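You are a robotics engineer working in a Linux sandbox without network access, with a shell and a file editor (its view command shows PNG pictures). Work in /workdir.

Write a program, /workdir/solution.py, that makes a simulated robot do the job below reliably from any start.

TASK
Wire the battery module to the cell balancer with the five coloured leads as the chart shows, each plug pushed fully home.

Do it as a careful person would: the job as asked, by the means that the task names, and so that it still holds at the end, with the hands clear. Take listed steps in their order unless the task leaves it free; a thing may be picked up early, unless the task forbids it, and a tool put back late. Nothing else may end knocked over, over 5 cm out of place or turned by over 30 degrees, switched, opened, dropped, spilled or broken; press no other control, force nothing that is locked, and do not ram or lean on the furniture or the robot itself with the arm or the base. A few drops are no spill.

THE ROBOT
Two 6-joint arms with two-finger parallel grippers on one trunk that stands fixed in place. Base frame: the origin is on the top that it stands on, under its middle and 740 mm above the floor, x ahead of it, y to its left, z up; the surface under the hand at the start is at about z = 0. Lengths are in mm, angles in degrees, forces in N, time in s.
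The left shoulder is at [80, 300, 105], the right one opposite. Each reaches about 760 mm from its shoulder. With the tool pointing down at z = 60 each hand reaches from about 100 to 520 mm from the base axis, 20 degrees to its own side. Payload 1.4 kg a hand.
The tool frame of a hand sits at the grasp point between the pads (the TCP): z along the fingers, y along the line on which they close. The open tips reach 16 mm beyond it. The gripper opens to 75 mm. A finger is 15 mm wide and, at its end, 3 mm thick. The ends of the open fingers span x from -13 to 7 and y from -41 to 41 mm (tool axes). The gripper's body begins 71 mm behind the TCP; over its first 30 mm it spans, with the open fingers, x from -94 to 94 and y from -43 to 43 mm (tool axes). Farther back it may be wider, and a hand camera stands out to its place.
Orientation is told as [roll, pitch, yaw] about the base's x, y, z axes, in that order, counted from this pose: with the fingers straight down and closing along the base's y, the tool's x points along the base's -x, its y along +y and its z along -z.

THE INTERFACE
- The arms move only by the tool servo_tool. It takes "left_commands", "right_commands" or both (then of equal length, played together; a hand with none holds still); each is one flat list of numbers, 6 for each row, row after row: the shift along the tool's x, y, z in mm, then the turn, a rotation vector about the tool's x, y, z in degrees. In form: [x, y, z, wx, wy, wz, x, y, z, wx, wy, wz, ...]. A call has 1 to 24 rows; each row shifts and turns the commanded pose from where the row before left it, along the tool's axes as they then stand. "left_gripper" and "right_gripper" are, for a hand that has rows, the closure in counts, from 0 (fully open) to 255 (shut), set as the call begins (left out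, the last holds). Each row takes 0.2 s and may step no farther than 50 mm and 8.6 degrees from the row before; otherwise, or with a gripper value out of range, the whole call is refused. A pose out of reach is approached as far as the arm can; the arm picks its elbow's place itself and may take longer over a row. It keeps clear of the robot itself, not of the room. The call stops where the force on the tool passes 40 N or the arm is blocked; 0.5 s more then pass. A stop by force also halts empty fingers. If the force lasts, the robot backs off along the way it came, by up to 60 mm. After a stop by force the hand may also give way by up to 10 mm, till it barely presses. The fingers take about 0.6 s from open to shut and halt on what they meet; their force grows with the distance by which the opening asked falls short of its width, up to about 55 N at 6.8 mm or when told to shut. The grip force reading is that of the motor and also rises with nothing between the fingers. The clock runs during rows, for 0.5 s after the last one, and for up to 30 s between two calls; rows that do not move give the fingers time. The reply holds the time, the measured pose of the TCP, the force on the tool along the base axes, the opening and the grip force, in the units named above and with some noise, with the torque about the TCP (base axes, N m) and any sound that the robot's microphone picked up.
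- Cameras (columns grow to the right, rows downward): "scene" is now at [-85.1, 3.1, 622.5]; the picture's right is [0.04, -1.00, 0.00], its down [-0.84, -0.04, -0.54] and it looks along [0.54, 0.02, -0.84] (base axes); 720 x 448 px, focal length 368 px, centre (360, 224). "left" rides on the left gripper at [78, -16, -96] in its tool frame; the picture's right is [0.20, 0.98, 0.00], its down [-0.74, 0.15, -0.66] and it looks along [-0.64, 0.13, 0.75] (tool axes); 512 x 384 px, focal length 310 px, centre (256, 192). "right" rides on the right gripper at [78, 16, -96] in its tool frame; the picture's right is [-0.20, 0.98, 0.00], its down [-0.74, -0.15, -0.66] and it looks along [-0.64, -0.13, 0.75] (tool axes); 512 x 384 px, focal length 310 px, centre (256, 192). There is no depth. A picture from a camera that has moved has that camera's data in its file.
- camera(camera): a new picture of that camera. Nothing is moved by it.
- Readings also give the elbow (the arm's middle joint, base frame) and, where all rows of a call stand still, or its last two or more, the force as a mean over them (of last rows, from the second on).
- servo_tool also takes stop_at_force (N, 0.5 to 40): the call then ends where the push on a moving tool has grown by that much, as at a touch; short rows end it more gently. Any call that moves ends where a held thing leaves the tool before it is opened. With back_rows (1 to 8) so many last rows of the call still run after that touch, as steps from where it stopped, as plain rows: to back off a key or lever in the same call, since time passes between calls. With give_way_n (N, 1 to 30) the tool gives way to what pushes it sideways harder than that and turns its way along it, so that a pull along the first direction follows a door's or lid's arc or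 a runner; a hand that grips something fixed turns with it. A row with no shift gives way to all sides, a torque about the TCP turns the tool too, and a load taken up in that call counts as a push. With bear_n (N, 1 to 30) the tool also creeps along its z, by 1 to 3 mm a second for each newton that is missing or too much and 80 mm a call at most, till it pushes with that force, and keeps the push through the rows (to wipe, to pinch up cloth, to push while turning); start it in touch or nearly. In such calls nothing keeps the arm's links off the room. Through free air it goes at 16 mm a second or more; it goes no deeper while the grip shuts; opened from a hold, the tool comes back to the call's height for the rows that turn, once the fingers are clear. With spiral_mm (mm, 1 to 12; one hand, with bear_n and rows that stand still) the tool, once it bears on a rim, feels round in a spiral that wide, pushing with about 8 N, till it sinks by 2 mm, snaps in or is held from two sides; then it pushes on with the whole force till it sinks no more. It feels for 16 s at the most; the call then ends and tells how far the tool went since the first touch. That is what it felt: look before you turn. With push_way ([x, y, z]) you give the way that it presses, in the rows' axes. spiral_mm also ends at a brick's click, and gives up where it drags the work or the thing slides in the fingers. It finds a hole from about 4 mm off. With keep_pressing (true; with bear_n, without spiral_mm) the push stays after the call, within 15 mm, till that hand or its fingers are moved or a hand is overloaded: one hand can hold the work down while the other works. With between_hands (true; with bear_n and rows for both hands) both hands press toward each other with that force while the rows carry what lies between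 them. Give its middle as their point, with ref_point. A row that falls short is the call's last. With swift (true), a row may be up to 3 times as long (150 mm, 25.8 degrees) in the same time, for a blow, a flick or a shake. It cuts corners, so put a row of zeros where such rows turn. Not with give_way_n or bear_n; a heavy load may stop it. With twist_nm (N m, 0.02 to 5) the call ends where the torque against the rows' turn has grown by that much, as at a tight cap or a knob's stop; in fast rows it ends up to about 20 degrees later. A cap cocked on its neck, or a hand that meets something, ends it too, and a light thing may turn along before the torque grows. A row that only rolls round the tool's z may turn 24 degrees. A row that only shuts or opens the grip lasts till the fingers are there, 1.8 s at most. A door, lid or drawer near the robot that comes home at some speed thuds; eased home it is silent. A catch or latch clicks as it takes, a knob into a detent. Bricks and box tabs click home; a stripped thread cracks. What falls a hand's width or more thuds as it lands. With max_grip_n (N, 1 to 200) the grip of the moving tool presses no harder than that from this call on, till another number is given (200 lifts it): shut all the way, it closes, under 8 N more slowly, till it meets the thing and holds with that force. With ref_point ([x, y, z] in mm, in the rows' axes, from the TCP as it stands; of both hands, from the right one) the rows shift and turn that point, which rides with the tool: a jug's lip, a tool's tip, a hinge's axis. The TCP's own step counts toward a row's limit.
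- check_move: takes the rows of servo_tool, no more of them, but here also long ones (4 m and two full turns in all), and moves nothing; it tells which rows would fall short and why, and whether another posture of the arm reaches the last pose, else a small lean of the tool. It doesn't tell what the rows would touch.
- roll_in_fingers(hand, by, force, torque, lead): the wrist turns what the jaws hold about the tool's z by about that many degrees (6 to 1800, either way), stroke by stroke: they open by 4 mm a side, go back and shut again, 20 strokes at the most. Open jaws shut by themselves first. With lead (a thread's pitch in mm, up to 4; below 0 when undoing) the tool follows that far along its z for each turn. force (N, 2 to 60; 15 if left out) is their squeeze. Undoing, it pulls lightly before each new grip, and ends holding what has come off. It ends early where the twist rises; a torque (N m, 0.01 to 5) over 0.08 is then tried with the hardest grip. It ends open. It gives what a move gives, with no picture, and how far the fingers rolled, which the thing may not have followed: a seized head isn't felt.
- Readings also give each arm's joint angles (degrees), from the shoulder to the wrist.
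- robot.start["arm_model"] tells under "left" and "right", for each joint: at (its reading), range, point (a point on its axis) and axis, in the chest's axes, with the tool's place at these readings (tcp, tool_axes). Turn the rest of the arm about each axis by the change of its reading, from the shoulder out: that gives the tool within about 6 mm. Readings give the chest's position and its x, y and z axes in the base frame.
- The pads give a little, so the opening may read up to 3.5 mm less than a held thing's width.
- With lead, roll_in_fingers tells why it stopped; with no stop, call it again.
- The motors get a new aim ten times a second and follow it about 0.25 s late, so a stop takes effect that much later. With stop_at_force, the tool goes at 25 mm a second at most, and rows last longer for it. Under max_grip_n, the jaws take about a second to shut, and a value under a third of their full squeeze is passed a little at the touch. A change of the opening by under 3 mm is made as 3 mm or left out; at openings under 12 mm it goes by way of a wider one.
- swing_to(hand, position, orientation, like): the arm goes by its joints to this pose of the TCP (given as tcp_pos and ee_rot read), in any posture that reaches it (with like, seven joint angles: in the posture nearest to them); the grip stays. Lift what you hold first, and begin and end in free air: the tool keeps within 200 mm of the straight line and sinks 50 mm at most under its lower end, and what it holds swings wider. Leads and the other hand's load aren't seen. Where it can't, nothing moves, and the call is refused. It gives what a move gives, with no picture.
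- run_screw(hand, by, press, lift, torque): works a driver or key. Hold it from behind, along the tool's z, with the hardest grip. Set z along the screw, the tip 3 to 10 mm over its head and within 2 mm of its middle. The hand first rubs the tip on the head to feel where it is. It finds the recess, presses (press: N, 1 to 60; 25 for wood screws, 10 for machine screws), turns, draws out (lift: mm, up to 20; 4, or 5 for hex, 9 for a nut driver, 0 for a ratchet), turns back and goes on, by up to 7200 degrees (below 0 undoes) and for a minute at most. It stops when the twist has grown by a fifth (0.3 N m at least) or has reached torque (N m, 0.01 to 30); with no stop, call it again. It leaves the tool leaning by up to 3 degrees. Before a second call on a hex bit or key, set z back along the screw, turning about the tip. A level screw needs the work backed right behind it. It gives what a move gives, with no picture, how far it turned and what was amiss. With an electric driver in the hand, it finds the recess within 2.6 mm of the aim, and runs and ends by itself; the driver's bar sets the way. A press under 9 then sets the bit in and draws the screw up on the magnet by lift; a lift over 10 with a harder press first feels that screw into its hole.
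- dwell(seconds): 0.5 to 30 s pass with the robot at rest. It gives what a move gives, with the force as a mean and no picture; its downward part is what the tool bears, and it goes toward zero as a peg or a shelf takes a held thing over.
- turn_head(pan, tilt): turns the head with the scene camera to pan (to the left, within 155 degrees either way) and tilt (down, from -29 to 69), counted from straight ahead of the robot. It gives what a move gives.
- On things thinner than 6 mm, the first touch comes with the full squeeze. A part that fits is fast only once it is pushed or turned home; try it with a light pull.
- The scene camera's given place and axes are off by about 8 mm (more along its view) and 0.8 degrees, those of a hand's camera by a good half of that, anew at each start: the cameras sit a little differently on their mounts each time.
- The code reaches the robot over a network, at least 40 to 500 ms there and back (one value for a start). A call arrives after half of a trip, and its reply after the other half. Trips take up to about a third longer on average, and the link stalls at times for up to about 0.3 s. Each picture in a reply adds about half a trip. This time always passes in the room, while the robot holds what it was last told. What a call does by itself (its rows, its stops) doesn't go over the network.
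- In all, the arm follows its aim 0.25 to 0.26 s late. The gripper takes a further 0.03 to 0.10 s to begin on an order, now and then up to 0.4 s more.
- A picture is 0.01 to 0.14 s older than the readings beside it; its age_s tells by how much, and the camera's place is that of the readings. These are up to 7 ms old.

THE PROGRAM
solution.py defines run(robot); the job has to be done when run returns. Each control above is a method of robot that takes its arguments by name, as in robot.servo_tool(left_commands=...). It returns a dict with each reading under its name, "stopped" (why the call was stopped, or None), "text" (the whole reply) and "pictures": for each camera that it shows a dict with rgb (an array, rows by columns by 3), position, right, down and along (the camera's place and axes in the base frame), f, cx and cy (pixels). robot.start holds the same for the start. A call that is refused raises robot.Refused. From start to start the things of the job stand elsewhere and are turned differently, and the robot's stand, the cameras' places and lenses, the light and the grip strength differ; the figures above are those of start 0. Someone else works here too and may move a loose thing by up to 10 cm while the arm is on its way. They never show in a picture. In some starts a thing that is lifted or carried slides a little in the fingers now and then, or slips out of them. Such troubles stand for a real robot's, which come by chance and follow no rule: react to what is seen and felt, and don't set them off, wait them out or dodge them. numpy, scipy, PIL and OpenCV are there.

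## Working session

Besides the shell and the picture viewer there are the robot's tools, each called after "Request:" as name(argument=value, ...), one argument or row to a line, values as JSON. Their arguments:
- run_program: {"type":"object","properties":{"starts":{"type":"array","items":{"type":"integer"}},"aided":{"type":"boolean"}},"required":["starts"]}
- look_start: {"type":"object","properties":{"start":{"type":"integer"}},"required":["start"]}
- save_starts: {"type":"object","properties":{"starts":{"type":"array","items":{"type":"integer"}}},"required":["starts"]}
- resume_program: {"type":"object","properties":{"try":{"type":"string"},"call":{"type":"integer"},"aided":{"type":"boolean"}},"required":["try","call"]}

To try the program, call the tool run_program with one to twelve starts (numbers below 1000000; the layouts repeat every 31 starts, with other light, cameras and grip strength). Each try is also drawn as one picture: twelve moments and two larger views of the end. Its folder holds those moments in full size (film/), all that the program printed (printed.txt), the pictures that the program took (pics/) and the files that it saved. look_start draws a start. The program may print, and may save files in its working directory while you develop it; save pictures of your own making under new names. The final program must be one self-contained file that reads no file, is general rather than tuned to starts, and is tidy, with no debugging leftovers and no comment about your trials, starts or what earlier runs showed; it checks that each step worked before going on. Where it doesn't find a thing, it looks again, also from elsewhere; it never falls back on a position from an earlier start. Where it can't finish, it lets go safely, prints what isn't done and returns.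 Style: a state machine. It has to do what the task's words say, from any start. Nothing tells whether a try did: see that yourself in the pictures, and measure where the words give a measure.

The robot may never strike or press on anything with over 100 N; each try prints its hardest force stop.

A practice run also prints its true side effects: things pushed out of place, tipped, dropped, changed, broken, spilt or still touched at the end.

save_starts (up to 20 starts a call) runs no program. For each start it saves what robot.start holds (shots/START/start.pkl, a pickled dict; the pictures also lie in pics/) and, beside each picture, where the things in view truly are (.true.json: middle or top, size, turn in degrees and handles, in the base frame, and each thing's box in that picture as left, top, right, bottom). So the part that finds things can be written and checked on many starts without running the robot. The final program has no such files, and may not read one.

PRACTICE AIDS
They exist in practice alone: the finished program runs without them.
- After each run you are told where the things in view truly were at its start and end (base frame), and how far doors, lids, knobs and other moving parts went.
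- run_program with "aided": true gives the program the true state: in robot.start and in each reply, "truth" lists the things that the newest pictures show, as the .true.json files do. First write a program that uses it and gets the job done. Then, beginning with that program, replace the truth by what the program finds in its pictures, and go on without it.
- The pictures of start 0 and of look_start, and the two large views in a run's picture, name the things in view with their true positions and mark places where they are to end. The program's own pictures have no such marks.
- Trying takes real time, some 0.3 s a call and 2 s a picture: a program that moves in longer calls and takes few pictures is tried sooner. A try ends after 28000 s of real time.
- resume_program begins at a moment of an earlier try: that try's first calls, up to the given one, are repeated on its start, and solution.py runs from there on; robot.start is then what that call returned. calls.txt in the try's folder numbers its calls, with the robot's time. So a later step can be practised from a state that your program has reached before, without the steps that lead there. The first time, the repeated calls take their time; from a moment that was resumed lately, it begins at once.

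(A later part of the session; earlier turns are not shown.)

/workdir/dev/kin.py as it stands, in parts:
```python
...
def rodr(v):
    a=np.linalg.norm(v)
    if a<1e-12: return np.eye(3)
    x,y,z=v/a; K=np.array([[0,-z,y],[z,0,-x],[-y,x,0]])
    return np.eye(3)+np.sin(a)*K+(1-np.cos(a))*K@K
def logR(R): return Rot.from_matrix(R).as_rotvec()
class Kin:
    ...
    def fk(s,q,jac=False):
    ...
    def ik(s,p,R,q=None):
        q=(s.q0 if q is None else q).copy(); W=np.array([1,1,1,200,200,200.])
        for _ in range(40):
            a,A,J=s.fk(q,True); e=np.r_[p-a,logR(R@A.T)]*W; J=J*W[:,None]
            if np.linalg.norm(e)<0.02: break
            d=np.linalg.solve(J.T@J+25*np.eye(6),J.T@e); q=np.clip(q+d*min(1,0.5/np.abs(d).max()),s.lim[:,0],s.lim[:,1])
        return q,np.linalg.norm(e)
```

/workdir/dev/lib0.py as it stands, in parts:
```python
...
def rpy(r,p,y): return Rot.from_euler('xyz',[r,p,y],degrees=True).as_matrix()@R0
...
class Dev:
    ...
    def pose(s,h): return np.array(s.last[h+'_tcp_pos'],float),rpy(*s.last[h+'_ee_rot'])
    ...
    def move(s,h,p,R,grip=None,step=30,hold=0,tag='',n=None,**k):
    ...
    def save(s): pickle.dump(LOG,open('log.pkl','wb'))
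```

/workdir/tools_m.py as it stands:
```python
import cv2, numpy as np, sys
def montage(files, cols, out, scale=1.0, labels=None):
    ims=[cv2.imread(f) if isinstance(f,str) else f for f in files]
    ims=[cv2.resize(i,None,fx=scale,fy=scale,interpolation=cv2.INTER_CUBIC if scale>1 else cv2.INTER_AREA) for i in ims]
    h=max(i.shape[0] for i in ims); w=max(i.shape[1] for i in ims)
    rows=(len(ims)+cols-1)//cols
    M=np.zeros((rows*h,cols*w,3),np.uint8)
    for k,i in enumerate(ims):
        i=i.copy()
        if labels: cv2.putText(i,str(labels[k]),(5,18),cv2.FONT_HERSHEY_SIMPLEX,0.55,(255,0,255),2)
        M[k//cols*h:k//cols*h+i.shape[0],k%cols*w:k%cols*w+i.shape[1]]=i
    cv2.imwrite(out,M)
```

View /workdir/tmp/a.png

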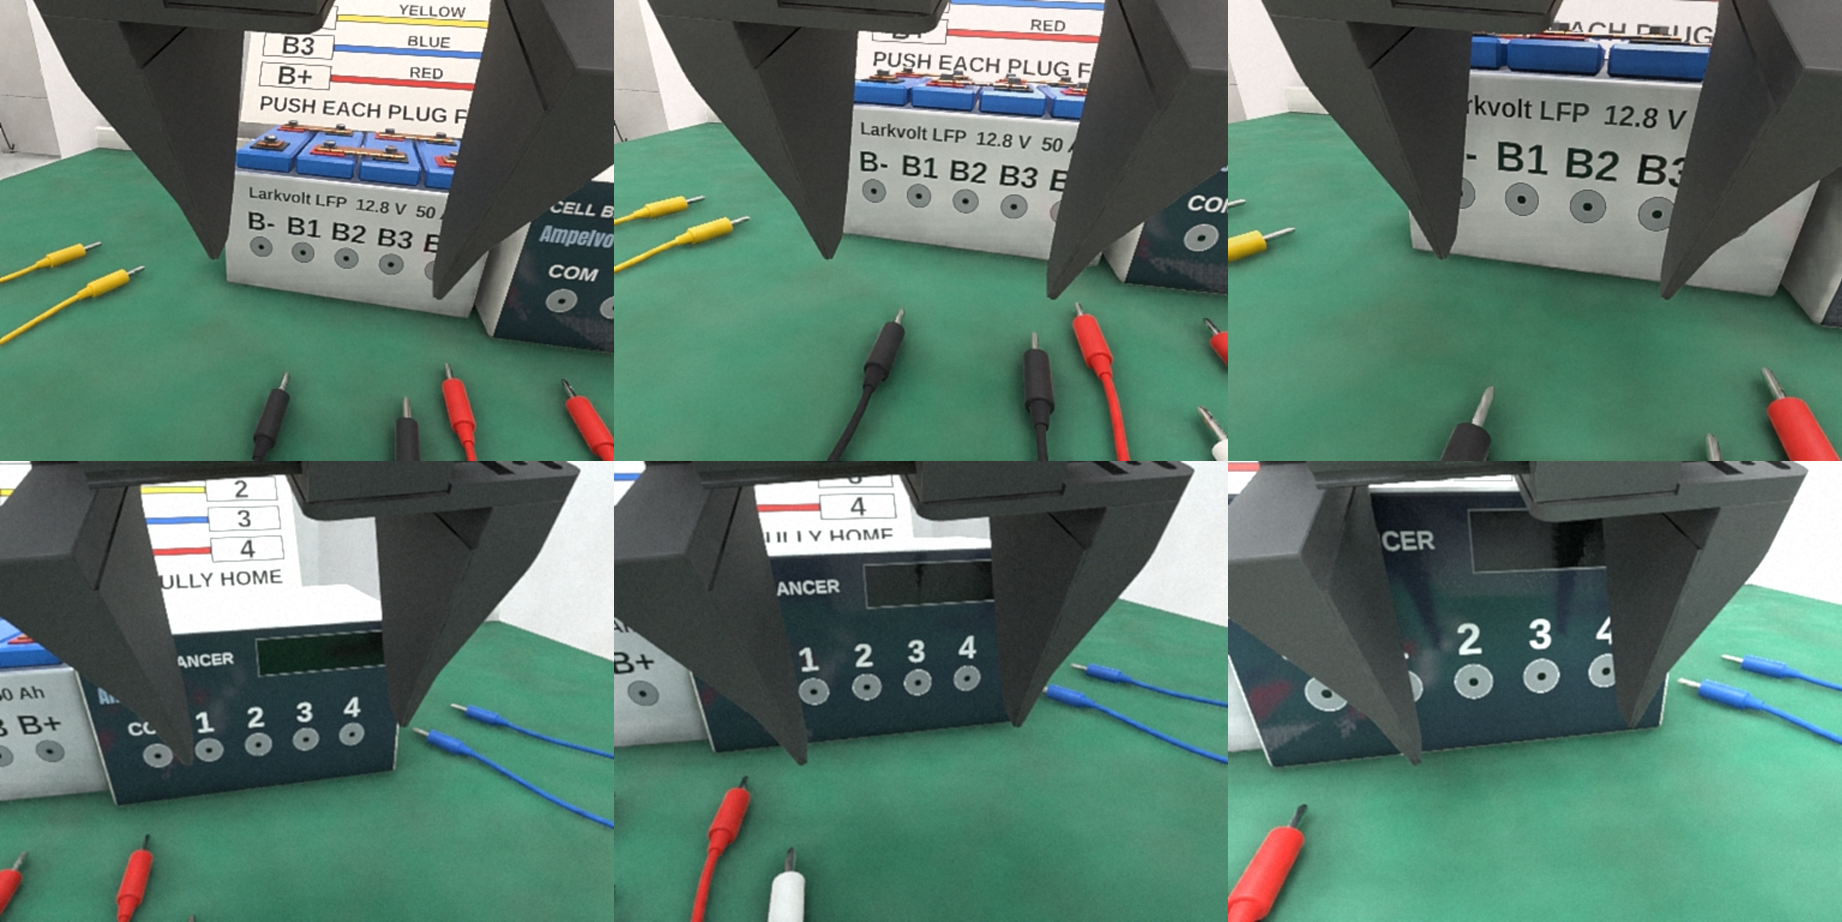

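```bash
cd /workdir; cat > dev/calib1.py <<'E'
import sys; sys.path.insert(0,'dev'); sys.path.insert(0,'.')
from kin import *; from lib0 import *; from tools_m import *
import cv2
from scipy.optimize import least_squares
L=pickle.load(open('runs/004_start0/log.pkl','rb'))
P=[(t,r['pictures'][t[4:]]) for t,r in L if t.startswith('cam_')]
def cam(p): return np.array(p['position']),np.array([p['right'],p['down'],p['along']]).T
def un(pts,col,row): return [((512*1.2-(x-col*614.4))/1.2-0.5,(384*1.2-(y-row*460.8))/1.2-0.5) for x,y in pts]
# clicks in montage
lv=[p for t,p in P if t=='cam_left']; rv=[p for t,p in P if t=='cam_right'][4:]
obs=[(lv[0],un([(261,247),(303,253),(346,259),(391,265),(227,280),(473,315),(237,169)],0,0),[0,1,2,3,'bl','br','tl']),
(lv[1],un([(874,191),(918,196),(965,201),(1013,207),(844,233),(1099,263)],1,0),[0,1,2,3,'bl','br']),
(lv[4],un([(1521,200),(1587,207),(1657,215),(1412,247),(1776,295)],2,0),[1,2,3,'bl','br'])]
obs2=[(rv[0],un([(158,755),(209,750),(258,745),(305,739),(351,734),(117,804),(395,768)],0,1),[0,1,2,3,4,'bl','br']),
(rv[1],un([(814,691),(867,687),(917,682),(967,678),(715,751)],1,1),[1,2,3,4,'bl']),
(rv[4],un([(1326,694),(1473,682),(1541,677),(1271,765),(1661,725)],2,1),[0,2,3,'bl','br'])]
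def fit(obs,W,c0):
  def pt(k,g): return {'bl':(0,W/2,0),'br':(0,-W/2,0),'tl':(0,W/2,g[3])}[k] if isinstance(k,str) else (0,g[2]+(2-k)*g[0],g[1])
  def res(x):
    o=[]
    for i,(p,uv,ks) in enumerate(obs):
        c,R=cam(p); d=x[4+6*i:10+6*i]; R=rodr(d[3:]/100)@R; c=c+d[:3]
        X=np.array([pt(k,x[:4]) for k in ks])@rodr(np.array([0,0,c0[2]])).T+[c0[0],c0[1],0]
        Y=(X-c)@R; o+=list((Y[:,:2]/Y[:,2:]*p['f']+[255.5,191.5]-uv).ravel())+list(d*0.02)
    return o
  r=least_squares(res,np.r_[32,40,0,90,np.zeros(18)]); print(r.x[:4].round(2),r.x[4:].reshape(-1,6).round(1),np.abs(r.fun).max())
fit(obs,200,(463-67.4,122+3.5,np.radians(-3)))
fit(obs2,200,(370,-90,np.radians(-3)))
E
python3 dev/calib1.py
```

```text
[35.04 35.17  6.84 94.11] [[-14.3  55.5 -39.4  -1.1 -10.6 -14.3]
 [-17.5  42.9 -42.3   1.9 -12.3 -11.8]
 [ -3.2  42.  -26.4  -1.3  -8.5 -14.1]] 1.8074421906838438
[ 3.26700e+01  3.55000e+01  9.40000e-01 -3.11282e+03] [[17.9 -5.  -3.5 -6.7  4.2 -3.8]
 [13.4 -6.3 -9.5 -6.8  0.8 -3.3]
 [13.7 -6.6 -0.  -6.5  6.2 -4.1]] 0.5252448987711489
```

```bash
cd /workdir; python3 -c "
from tools_m import *
d='runs/004_start0/pics/'
ims=[cv2.imread(d+f)[::-1,::-1] for f in ['014_left.png','091_right.png','007_left.png']]
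montage([ims[0][140:240,200:340],ims[1][140:240,160:300],ims[0][300:384,160:300],ims[2][240:340,170:310],ims[2][240:340,310:450],ims[1][280:384,0:140]],3,'tmp/a.png',4.4)
"
```

```text
(no output)
```

View /workdir/tmp/a.png

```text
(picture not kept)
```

```bash
cd /workdir; cat > dev/rect.py <<'E'
import sys; sys.path.insert(0,'dev'); sys.path.insert(0,'.')
from kin import *; from lib0 import *; from tools_m import *
import cv2, json
def cam(p): return np.array(p['position']),Rot.from_matrix(np.array([p['right'],p['down'],p['along']]).T).as_matrix()
def proj(p,X,c=None,R=None):
    if c is None: c,R=cam(p)
    Y=(X-c)@R; return Y[...,:2]/Y[...,2:]*p['f']+[p['cx']-.5,p['cy']-.5]
def samp(img,uv): return cv2.remap(img,uv[...,0].astype(np.float32),uv[...,1].astype(np.float32),cv2.INTER_LINEAR)
def load(s):
    d=pickle.load(open(f'shots/{s}/start.pkl','rb')); return d,json.load(open(f'shots/{s}/pics/000_scene.true.json'))['things']
if __name__=='__main__':
    ims=[];tops=[]
    for s in [0,4,10,28,8,12,29,16]:
        d,T=load(s); m=T[-1]; a=np.radians(m['yaw']+90); Rz=rodr(np.array([0,0,a])); o=np.array([*m['centre'][:2],0])+Rz@[-67.5,0,0]
        y,z=np.meshgrid(np.arange(130,-350,-0.5),np.arange(150,-30,-0.5))
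        X=np.stack([0*y,y,z],-1)@Rz.T+o
        p=d['pictures']['scene']; ims.append(samp(p['rgb'],proj(p,X))[...,::-1])
    montage(ims,2,'tmp/a.png',1)
E
python3 dev/rect.py
```

```text
(no output)
```

View /workdir/tmp/a.png

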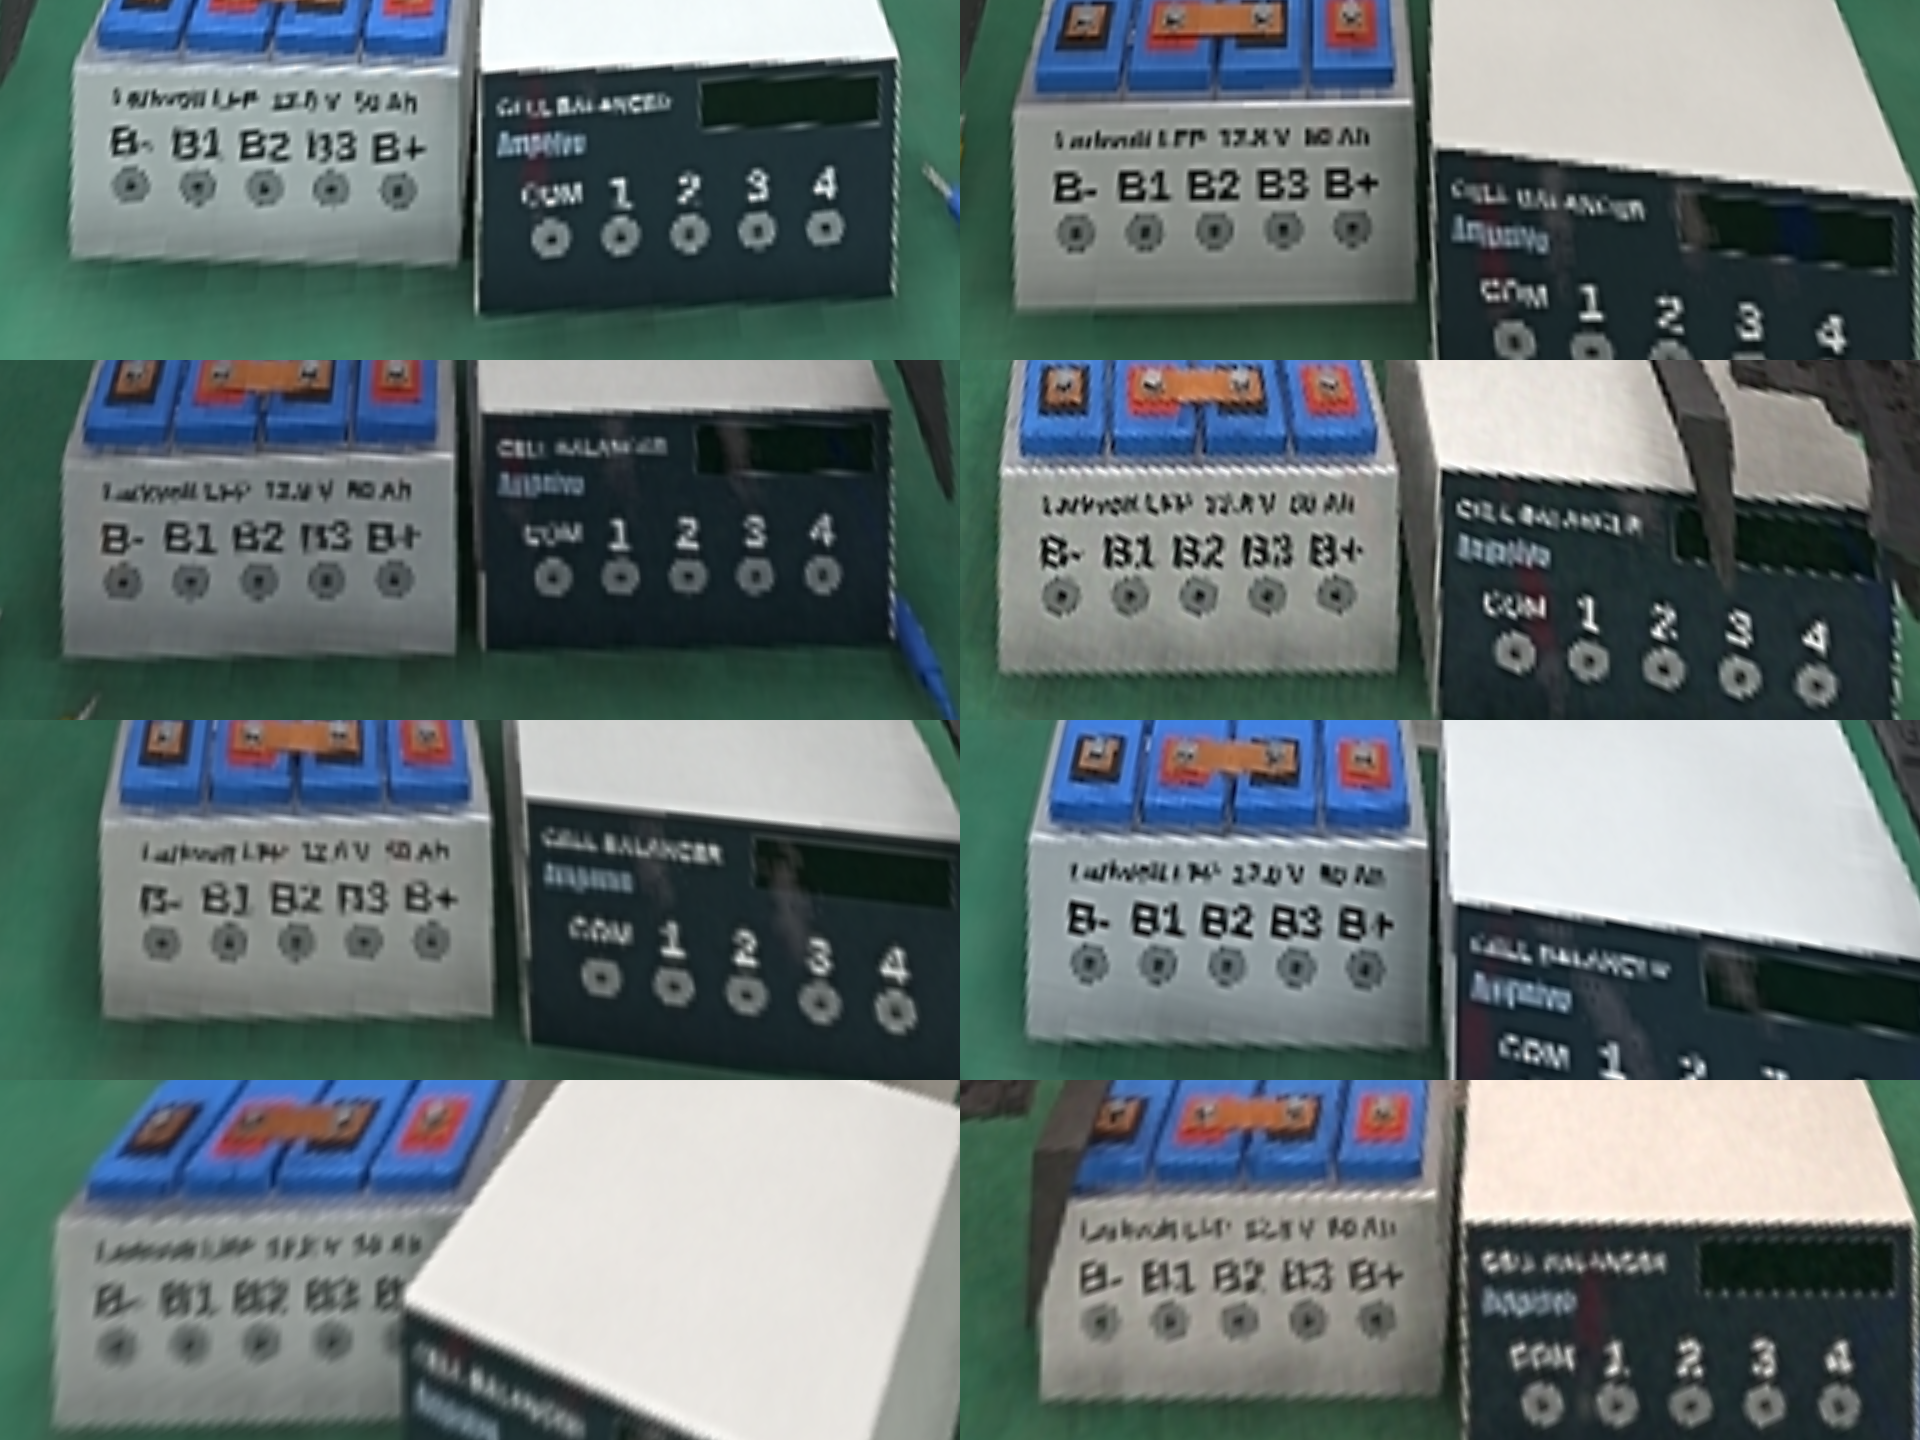

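```bash
cd /workdir; cat > dev/track.py <<'E'
import sys; sys.path.insert(0,'dev'); sys.path.insert(0,'.')
from rect import *
from scipy.optimize import least_squares
def channels(p):
    rgb=cv2.GaussianBlur(p['rgb'].astype(np.float32),(0,0),0.7)
    lum=np.log(rgb.mean(2)+25); gr=(rgb[...,1]-0.7*rgb[...,0]-0.3*rgb[...,2])/(rgb.mean(2)+25)
    return [lum,gr*1.5]
def face(kind,g):
    pitch,zs,r,rh,W,H,y0=g; X=[];N=[];C=[];S=[];K=[]
    def add(x,n,c,s,k): X.append(x);N.append(n);C.append(c);S.append(s);K.append(k)
    for i in range(5):
        c=np.array([0,y0+(2-i)*pitch,zs])
        for rad,n,s,k in ((r,20,1 if kind=='m' else -1,0),(rh,8,1,1)):
            for a in np.arange(n)*2*np.pi/n:
                d=np.array([0,np.cos(a),np.sin(a)]); add(c+rad*d,d,0,s,k)
    for t in np.linspace(-.47,.47,30): add([0,t*W,0],[0,0,-1],1,1,2)
    for t in np.linspace(-.47,.47,20): add([0,t*W,H],[0,0,1],0,1,3)
    for t in np.linspace(.05,.95,12):
        for s in(-1,1): add([0,s*W/2,t*H],[0,s,0],0,-1 if kind=='m' else 1,4)
    return map(np.array,(X,N,C,S,K))
def image_normals(p,X,N,c,R,axis):
    uv=proj(p,X,c,R); t=proj(p,X+0.5*np.cross(N,axis),c,R)-uv; n=np.stack([t[:,1],-t[:,0]],1); n/=np.linalg.norm(n,axis=1)[:,None]
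    return uv,n*np.sign(((proj(p,X+0.5*N,c,R)-uv)*n).sum(1))[:,None]
def search(ch,uv,n,C,S,r):
    s=np.arange(-r-1,r+1.01,0.5); P=uv[:,None]+n[:,None]*s[None,:,None]
    V=np.where(C[:,None]==0,samp(ch[0],P),samp(ch[1],P)); G=(V[:,2:]-V[:,:-2])*S[:,None]; s=s[1:-1]
    k=np.argmax((G*np.exp(-.5*(s/r)**2))[:,1:-1],1)+1; i=np.arange(len(uv)); a,b,c=G[i,k-1],G[i,k],G[i,k+1]
    ok=(b>=a)&(b>=c)&(b>0.03)&(P.min((1,2))>0)&(P[...,0].max(1)<ch[0].shape[1]-1)&(P[...,1].max(1)<ch[0].shape[0]-1)
    return s[k]+np.clip(0.25*(a-c)/np.minimum(a-2*b+c,-1e-6),-.25,.25),ok
def grads(ch,sig):
    o=[]
    for c in ch:
        c=cv2.GaussianBlur(c,(0,0),sig); g=np.stack([cv2.Sobel(c,-1,1,0),cv2.Sobel(c,-1,0,1)],-1)/8
        o.append(g/np.sqrt((g**2).sum(-1,keepdims=True)+0.02**2))
    return np.array(o)
def coarse(p,ch,X,N,C,S,c,R,axis,rng=45):
    G=np.pad(grads(ch,1.3),((0,0),(1,1),(1,1),(0,0))); best=(-1e9,)
    d=np.arange(-rng,rng+1,2); mid=X.mean(0); v=mid-c
    for roll in np.radians([-6,-3,0,3,6]):
      for sc in (-.09,-.045,0,.045,.09):
        R1=rodr(v/np.linalg.norm(v)*roll)@R; c1=c+sc*v
        uv,n=image_normals(p,X,N,c1,R1,axis); u=np.round(uv).astype(int)+1
        g=G[C[:,None,None],np.clip(u[:,1,None,None]+d[:,None],0,G.shape[1]-1),np.clip(u[:,0,None,None]+d,0,G.shape[2]-1)]
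        sc_=np.einsum('nabk,nk->ab',g,n*S[:,None]); j,i=np.unravel_index(sc_.argmax(),sc_.shape)
        if sc_[j,i]>best[0]: best=(sc_[j,i],uv+[d[i],d[j]],n)
    return best
def place(X,o): return X@rodr(np.array([0,0,o[2]])).T+[o[0],o[1],0]
def campose(p,d):
    c,R=cam(p); return c+d[:3],rodr(d[3:]/200)@R
def track(p,kind,g,o,rng=45):
    ch=channels(p); X,N,C,S,K=face(kind,g); X=place(X,o); Rz=rodr(np.array([0,0,o[2]])); N=N@Rz.T; ax=Rz[:,0]
    sc,uv,n=coarse(p,ch,X,N,C,S,*cam(p),ax,rng)
    d=least_squares(lambda d:np.r_[(proj(p,X,*campose(p,d))-uv).ravel(),d*.5],np.zeros(6)).x
    for r in (4,3,2,1.5,1.5):
        uv,n=image_normals(p,X,N,*campose(p,d),ax); off,ok=search(ch,uv,n,C,S,r); q=uv+n*off[:,None]
        d=least_squares(lambda d:np.r_[((proj(p,X,*campose(p,d))-q)*n).sum(1)[ok],d*.02],d,loss='cauchy',f_scale=r/4).x
    return d,q,n,ok,sc
def draw(p,q,ok,k=2):
    im=cv2.resize(p['rgb'][...,::-1],None,fx=k,fy=k,interpolation=cv2.INTER_CUBIC)
    for a,o in zip(q,ok): cv2.circle(im,tuple(np.round((a+.5)*k-.5).astype(int).tolist()),1,(0,0,255) if o else (255,0,0),-1)
    return im
E
cat > dev/calib2.py <<'E'
from track import *
def ba(items,kind,g,free,prior=.02):
    g=np.array(g,float)
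    for it in range(3):
        obs=[(p,o)+track(p,kind,g,o,rng) for p,o,rng in items]
        def res(x):
            gg=g.copy(); gg[free]=x[:len(free)]; X,N,C,S,K=face(kind,gg); out=[]
            for i,(p,o,d,q,n,ok,sc) in enumerate(obs):
                dd=x[len(free)+6*i:][:6]; out+=[((proj(p,place(X,o),*campose(p,dd))-q)*n).sum(1)[ok],dd*prior]
            return np.concatenate(out)
        r=least_squares(res,np.r_[g[free],np.concatenate([o[2] for o in obs])],loss='cauchy',f_scale=.3,max_nfev=15); g[free]=r.x[:len(free)]
        print(kind,g.round(2),np.median(np.abs(r.fun)).round(3))
    for o,d in zip(obs,r.x[len(free):].reshape(-1,6)): print(d[:3].round(1),np.degrees(d[3:]/200).round(1),o[5].sum(),int(o[6]))
    return [draw(o[0],o[3],o[5],1)[::-1,::-1] for o in obs]
im=[];ib=[]
for s,o in ((0,(463-67.4,122+3.5,np.radians(-3))),(4,(465-67,132-8.2,np.radians(7)))):
    L=pickle.load(open(f'runs/004_start{s}/log.pkl','rb'))
    im+=[(r['pictures']['left'],o,45) for t,r in L if t=='cam_left']
    ib+=[(r['pictures']['right'],(372,-92,0) if s==0 else (372,-92,np.radians(-4)),55) for t,r in L if t=='cam_right'][4:]
a=ba(im,'m',[34,37,9,2.3,200,96,0],[0,1,2,3,5,6])
b=ba(ib,'b',[34,36,9,2.3,200,118,0],[1,2,3,4,5,6])
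montage([a[0],a[4],a[7],b[0],b[4],b[7]],3,'tmp/a.png',1.2)
E
time python3 dev/calib2.py
```

```text
m [ 3.435e+01  3.888e+01  9.330e+00  1.810e+00  2.000e+02  9.781e+01
 -5.000e-02] 0.097
m [3.442e+01 3.905e+01 9.380e+00 1.740e+00 2.000e+02 9.789e+01 7.000e-02] 0.088
m [3.443e+01 3.907e+01 9.380e+00 1.730e+00 2.000e+02 9.784e+01 7.000e-02] 0.086
[ 2.8 12.7 -3.5] [ 2.7  1.2 -2.4] 153 162
[ -0.1 -17.5  -4.4] [ 2.3  1.  -3.2] 143 146
[ 0.8 15.9 -4.5] [ 2.5  1.4 -2.8] 133 135
[ 5.6 13.2 -2.2] [ 2.   1.2 -2.9] 128 146
[ 3.6 14.8 -2.9] [ 2.1  1.5 -2.8] 119 120
[-7.1 -9.4 -1.8] [-2.1 -2.2  2.1] 165 166
[ -3.4 -40.2  -1.3] [-2.3 -2.1  1.5] 135 150
[-9.6 23.7 -1.3] [-2.  -2.1  2.3] 134 151
[-6.2 -4.1 -0.6] [-1.9 -1.9  1.4] 146 138
[-5.2 -5.2 -1.1] [-1.9 -2.1  1.8] 139 135
b [ 3.4000e+01  3.7980e+01  9.4100e+00  1.9700e+00  2.0333e+02  1.2050e+02
 -1.0000e-02] 0.132
b [ 3.4000e+01  3.8560e+01  9.5200e+00  1.9000e+00  2.0429e+02  1.2119e+02
 -8.0000e-02] 0.147
b [ 3.4000e+01  3.8740e+01  9.5700e+00  1.8500e+00  2.0436e+02  1.2139e+02
 -4.0000e-02] 0.136
[  6.2 -18.6  -3.1] [-4.   0.2  0.7] 152 185
[  5.8 -20.   -5.1] [-3.9 -0.3  1. ] 117 151
[  7.2 -17.8  -4.1] [-4.4  0.3  0.5] 119 137
[  5.6 -18.1  -2.6] [-3.2  0.3  1.2] 101 126
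[  6.  -18.1  -0.8] [-3.6  1.1  0.7] 128 143
[17.1  5.8 -8.9] [-3.9 -0.5 -4.2] 158 168
[19.  39.8 -9.9] [-4.  -0.7 -4.3] 124 139
[ 22.2   1.9 -10. ] [-4.1 -0.6 -4. ] 138 134
[ 9.7  7.6 -7. ] [-3.7  0.3 -4.1] 109 118
[17.6 36.1 -8. ] [-3.9  0.3 -4.3] 104 112
real	0m32.423s
user	0m38.404s
sys	0m0.354s
```

View /workdir/tmp/a.png

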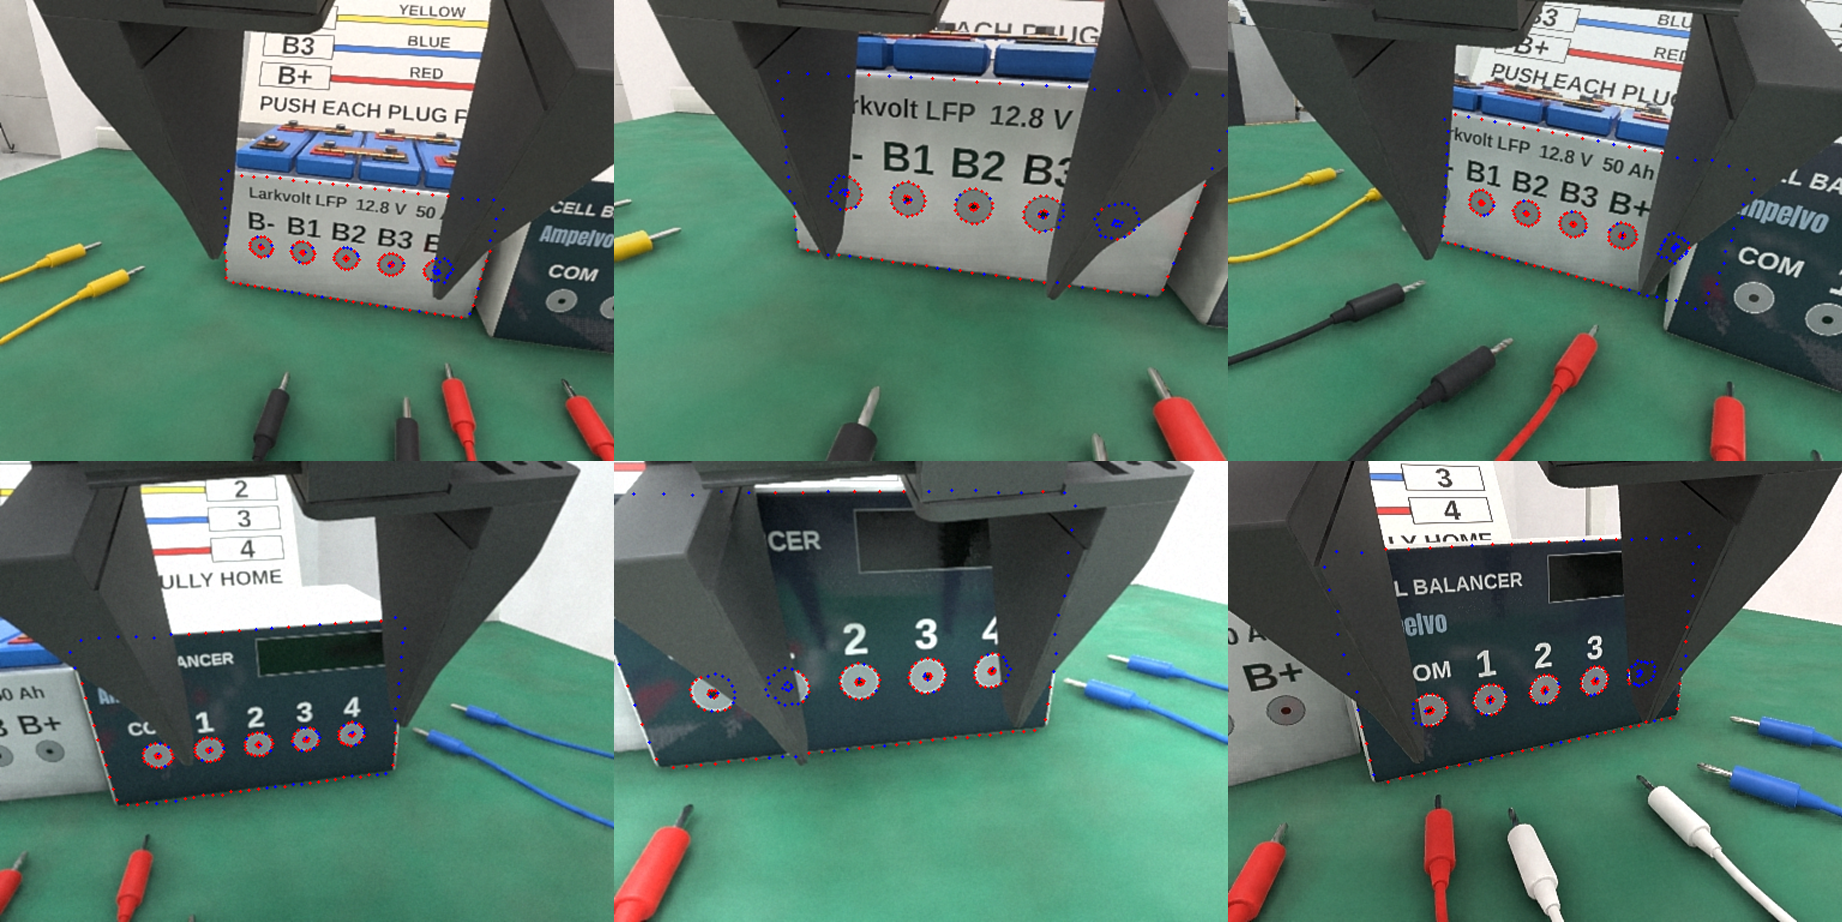

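```bash
cd /workdir; cat > dev/stiff.py <<'E'
import sys; sys.path.insert(0,'dev')
from kin import *; from lib0 import *
np.set_printoptions(suppress=True,linewidth=160)
for s in (0,4):
  L=pickle.load(open(f'runs/004_start{s}/log.pkl','rb'))
  for h in ['left','right']:
    K=Kin(L[0][1],h); D=[];T=[]
    for t,r in L[1:]:
        if 'time' not in r: continue
        q,_=K.ik(np.array(r[h+'_tcp_pos']),rpy(*r[h+'_ee_rot'])); qc,_=K.ik(*r['cmd'][h]); J=K.fk(q,True)[2]
        T.append(J.T@np.r_[np.array(r[h+'_contact_force'])/1000,r[h+'_wrist_torque']]); D.append(q-qc)
    D=np.array(D);T=np.array(T)
    f=[np.polyfit(D[:,i],T[:,i],1) for i in range(6)]
    print(s,h,'K',np.round([a[0] for a in f],1),'zero',np.round([np.degrees(-a[1]/a[0]) for a in f],2),'res',np.round([np.std(T[:,i]-np.polyval(f[i],D[:,i])) for i in range(6)],2))
    print('   lo',np.degrees(np.percentile(D,3,0)).round(2),'hi',np.degrees(np.percentile(D,97,0)).round(2))
L=pickle.load(open(f'runs/003_start0/log.pkl','rb'))
r=[r for t,r in L if 'time' in r][6]; h='right'; K=Kin(L[0][1],h)
q,_=K.ik(np.array(r[h+'_tcp_pos']),rpy(*r[h+'_ee_rot'])); J=K.fk(q,True)[2]
qc,_=K.ik(np.array([300,-90,120.]),rpy(0,-20,0))
print(r[h+'_contact_force'],J.T@np.r_[np.array(r[h+'_contact_force'])/1000,r[h+'_wrist_torque']],np.degrees(q-qc),J.T@np.r_[np.array(r[h+'_contact_force'])/1000,r[h+'_wrist_torque']]/(q-qc))
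E
python3 dev/stiff.py
```

```text
0 left K [ 19.7 -23.1  99.5 -28.9   1.1   9.8] zero [-0.02  0.35  0.1  -0.01  0.91 -0.02] res [0.21 0.37 0.64 0.63 0.13 0.08]
   lo [-0.36 -0.47 -0.7  -0.69 -0.62 -0.55] hi [0.42 1.03 0.81 0.73 0.51 0.41]
0 right K [ 42.1 -22.8  80.2 -47.8 -10.   14.3] zero [ 0.04  0.08  0.35  0.12 -0.03 -0.08] res [0.13 0.17 0.38 0.22 0.08 0.03]
   lo [-0.26 -0.51 -0.71 -0.1  -0.44 -0.49] hi [ 0.    0.83  0.65  1.05  0.5  -0.09]
4 left K [ 37.  -16.5  92.6 -30.5  -0.1   8.5] zero [  0.01   0.33   0.18   0.01 -15.96   0.21] res [0.22 0.31 0.42 0.57 0.14 0.08]
   lo [-0.28 -0.9  -0.49 -0.69 -0.67 -0.48] hi [0.43 0.91 1.09 0.48 0.82 0.62]
4 right K [ 35.   -1.8  68.8 -42.4  -4.9  12.6] zero [ 0.05 -2.61  0.19 -0.06  0.07 -0.09] res [0.15 0.18 0.21 0.19 0.09 0.04]
   lo [-0.25 -0.74 -0.6  -0.49 -0.67 -0.35] hi [ 0.02  0.69  0.9   1.01  0.43 -0.03]
[14.0, -22.8, 9.9] [-8.66803388 -2.74379215 -2.0461092   0.44712811  5.31876165 -0.45306435] [-6.79336113 -0.95898206  0.03820852  5.40784755 28.25765807 -2.5864686 ] [   73.10692723   163.93185764 -3068.25331008     4.73729207    10.78442502    10.03633883]
```

```bash
cd /workdir; cat >> dev/lib0.py <<'E'
OUT=open('out.txt','w')
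import builtins
def print(*a): builtins.print(*a,file=OUT,flush=True)
np.set_printoptions(suppress=True,linewidth=200)
KP=np.array([80,80,80,10,10,10.])
class Dev2(Dev):
    def __init__(s,robot):
        super().__init__(robot)
        b=np.radians([.3,.65,.7,.55,.45,.4]); s.lead={h:np.array([-b,b]) for h in s.cmd}
    def q(s,h): return s.K[h].ik(*s.pose(h),np.radians(s.last[h+'_joint angles'])[Kin.J])[0]
    def settle(s,h,p,R,n=5,tol=0.3,tag='settle',hold=1):
        p=np.array(p,float); K=s.K[h]; L=s.lead[h]
        for i in range(n):
            a,A=s.pose(h)
            if np.linalg.norm(a-p)<tol and np.degrees(np.linalg.norm(logR(A@R.T)))<.5: break
            q=s.q(h); qd=K.ik(p,R,q)[0]; e=qd-q; go=np.abs(e)>np.radians([.03,.04,.04,.06,.08,.15]); k=(e>0).astype(int); I=np.arange(6)
            qc=np.where(go,qd+L[k,I],q+L.mean(0))
            s.move(h,*K.fk(qc),tag=tag,hold=hold)
            q2=s.q(h); L[k[go],I[go]]=(qc-q2)[go]
            a,A=s.pose(h); print('   left over',(a-p).round(2),np.degrees(logR(A@R.T)).round(1),np.degrees(e).round(2),np.degrees(qd-q2).round(2))
    def push(s,h,p,R,F,tag='push',**k):
        K=s.K[h]; qd=K.ik(np.array(p,float),R,s.q(h))[0]; J=K.fk(qd,True)[2]
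        qc=qd+J[:3].T@np.array(F)/1000/KP+s.lead[h].mean(0)
        r=s.move(h,*K.fk(qc),tag=tag,step=12,hold=2,**k); a,A=s.pose(h)
        q=s.q(h); w=np.linalg.solve(K.fk(q,True)[2].T,KP*(qc-q-s.lead[h].mean(0))); 
        print('   F',F,'off',(a-p).round(1),np.degrees(logR(A@R.T)).round(1),'est',(w[:3]*1000).round(1),w[3:].round(2),'read',r[h+'_contact_force'],r[h+'_wrist_torque'])
        return r
E
cat > dev/e3.py <<'E'
def run(robot):
    d=Dev2(robot)
    try:
        R=rpy(0,-30,0)
        d.move('left',[330,295,150],R)
        d.move('right',[330,-295,150],R,grip=255)
        d.move('right',[300,-90,120],R)
        d.move('right',[320,-90,60],R)
        c=np.array([320,-90,60.])
        for o in [(0,0,0),(1,0,0),(1,1,0),(1,1,-1),(3,-2,2),(15,0,0)]: d.settle('right',c+o,R)
        d.cam('right')
        for x in range(340,385,4):
            d.settle('right',[x,-90,60],R,n=1,tag='appr')
            if d.pose('right')[0][0]<x-2.5 and x>348: break
        d.cam('right')
        p,A=d.pose('right')
        for F in (3,6,10,15,20,25,30,15,0): 
            d.push('right',p,R,[F,0,0])
            if F in(10,30): d.cam('right')
        d.move('right',[280,-120,100],R)
        # grasp
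        d.move('left',[260,150,100],R,grip=110)
        Rg=rpy(-2.3,-31,-2.2)
        g=np.array([279-2.5-8,155-10+0.5,45]); d.move('left',g,Rg); d.settle('left',g,Rg,tol=1); d.cam('left')
        for z in (30,22,18,15,12,9):
            g[2]=z; d.settle('left',g,Rg,n=1,tag='down')
        d.cam('left')
        d.move('right',[260,-40,70],rpy(0,-40,80)); d.cam('right')
        p,A=d.pose('left'); d.settle('left',p+[0,0,1],A,n=1)
        d.move('left',*d.cmd['left'],grip=255,hold=4); d.cam('left'); d.cam('right')
        g[2]=50; d.move('left',g,Rg); d.cam('left'); d.cam('right')
        g=np.array([330,180,48.]); d.move('left',g,Rg); d.cam('left'); d.cam('right')
    finally:
        d.save()
E
cat dev/kin.py dev/lib0.py dev/e3.py > solution.py
```

```text
(no output)
```

Request:
run_program(
  starts=[0],
  aided=true,
)

```text
start 0: the program ran to its end; ended at 94 s after 79 calls; force stops 5, the hardest at 46 N; side effects: bw black lead a is still touched; picture: runs/005_start0/film.png
truly, at the start (base frame, mm): black balance lead middle [173.0, 129.0, 2.0]; black banana plug middle [279.0, 155.0, 6.0], turned -95.0 degrees; black banana plug middle [274.0, 86.0, 6.0], turned -95.0 degrees; white balance lead middle [139.0, -25.0, 4.0]; white banana plug middle [240.0, 18.0, 6.0], turned -85.0 degrees; white banana plug middle [246.0, -51.0, 6.0], turned -85.0 degrees; yellow balance lead middle [299.0, 389.0, 2.0]; yellow banana plug middle [407.0, 372.0, 6.0], turned -117.0 degrees; yellow banana plug middle [375.0, 310.0, 6.0], turned -117.0 degrees; blue balance lead middle [330.0, -330.0, 2.0]; blue banana plug middle [399.0, -245.0, 6.0], turned -57.0 degrees; blue banana plug middle [437.0, -303.0, 6.0], turned -57.0 degrees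; red balance lead middle [201.0, 20.0, 2.0]; red banana plug middle [305.0, 55.0, 6.0], turned -90.0 degrees; red banana plug middle [305.0, -15.0, 6.0], turned -90.0 degrees; tapped module middle [463.0, 122.0, 57.0], turned -93.0 degrees
truly, at the end (base frame, mm): black balance lead middle [205.0, 166.0, 10.0]; black banana plug middle [331.0, 183.0, 31.0], turned -97.0 degrees; black banana plug middle [275.0, 84.0, 6.0], turned -112.0 degrees; white balance lead middle [139.0, -25.0, 4.0]; white banana plug middle [240.0, 18.0, 6.0], turned -85.0 degrees; white banana plug middle [246.0, -51.0, 6.0], turned -85.0 degrees; yellow balance lead middle [299.0, 389.0, 2.0]; yellow banana plug middle [407.0, 372.0, 6.0], turned -117.0 degrees; yellow banana plug middle [375.0, 310.0, 6.0], turned -117.0 degrees; blue balance lead middle [330.0, -330.0, 2.0]; blue banana plug middle [399.0, -245.0, 6.0], turned -57.0 degrees; red balance lead middle [201.0, 20.0, 2.0]; red banana plug middle [305.0, 55.0, 6.0], turned -90.0 degrees; red banana plug middle [305.0, -15.0, 6.0], turned -90.0 degrees; tapped module middle [463.0, 122.0, 57.0], turned -93.0 degrees; wiring chart middle [679.0, 56.0, 183.0], turned -89.0 degrees
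```

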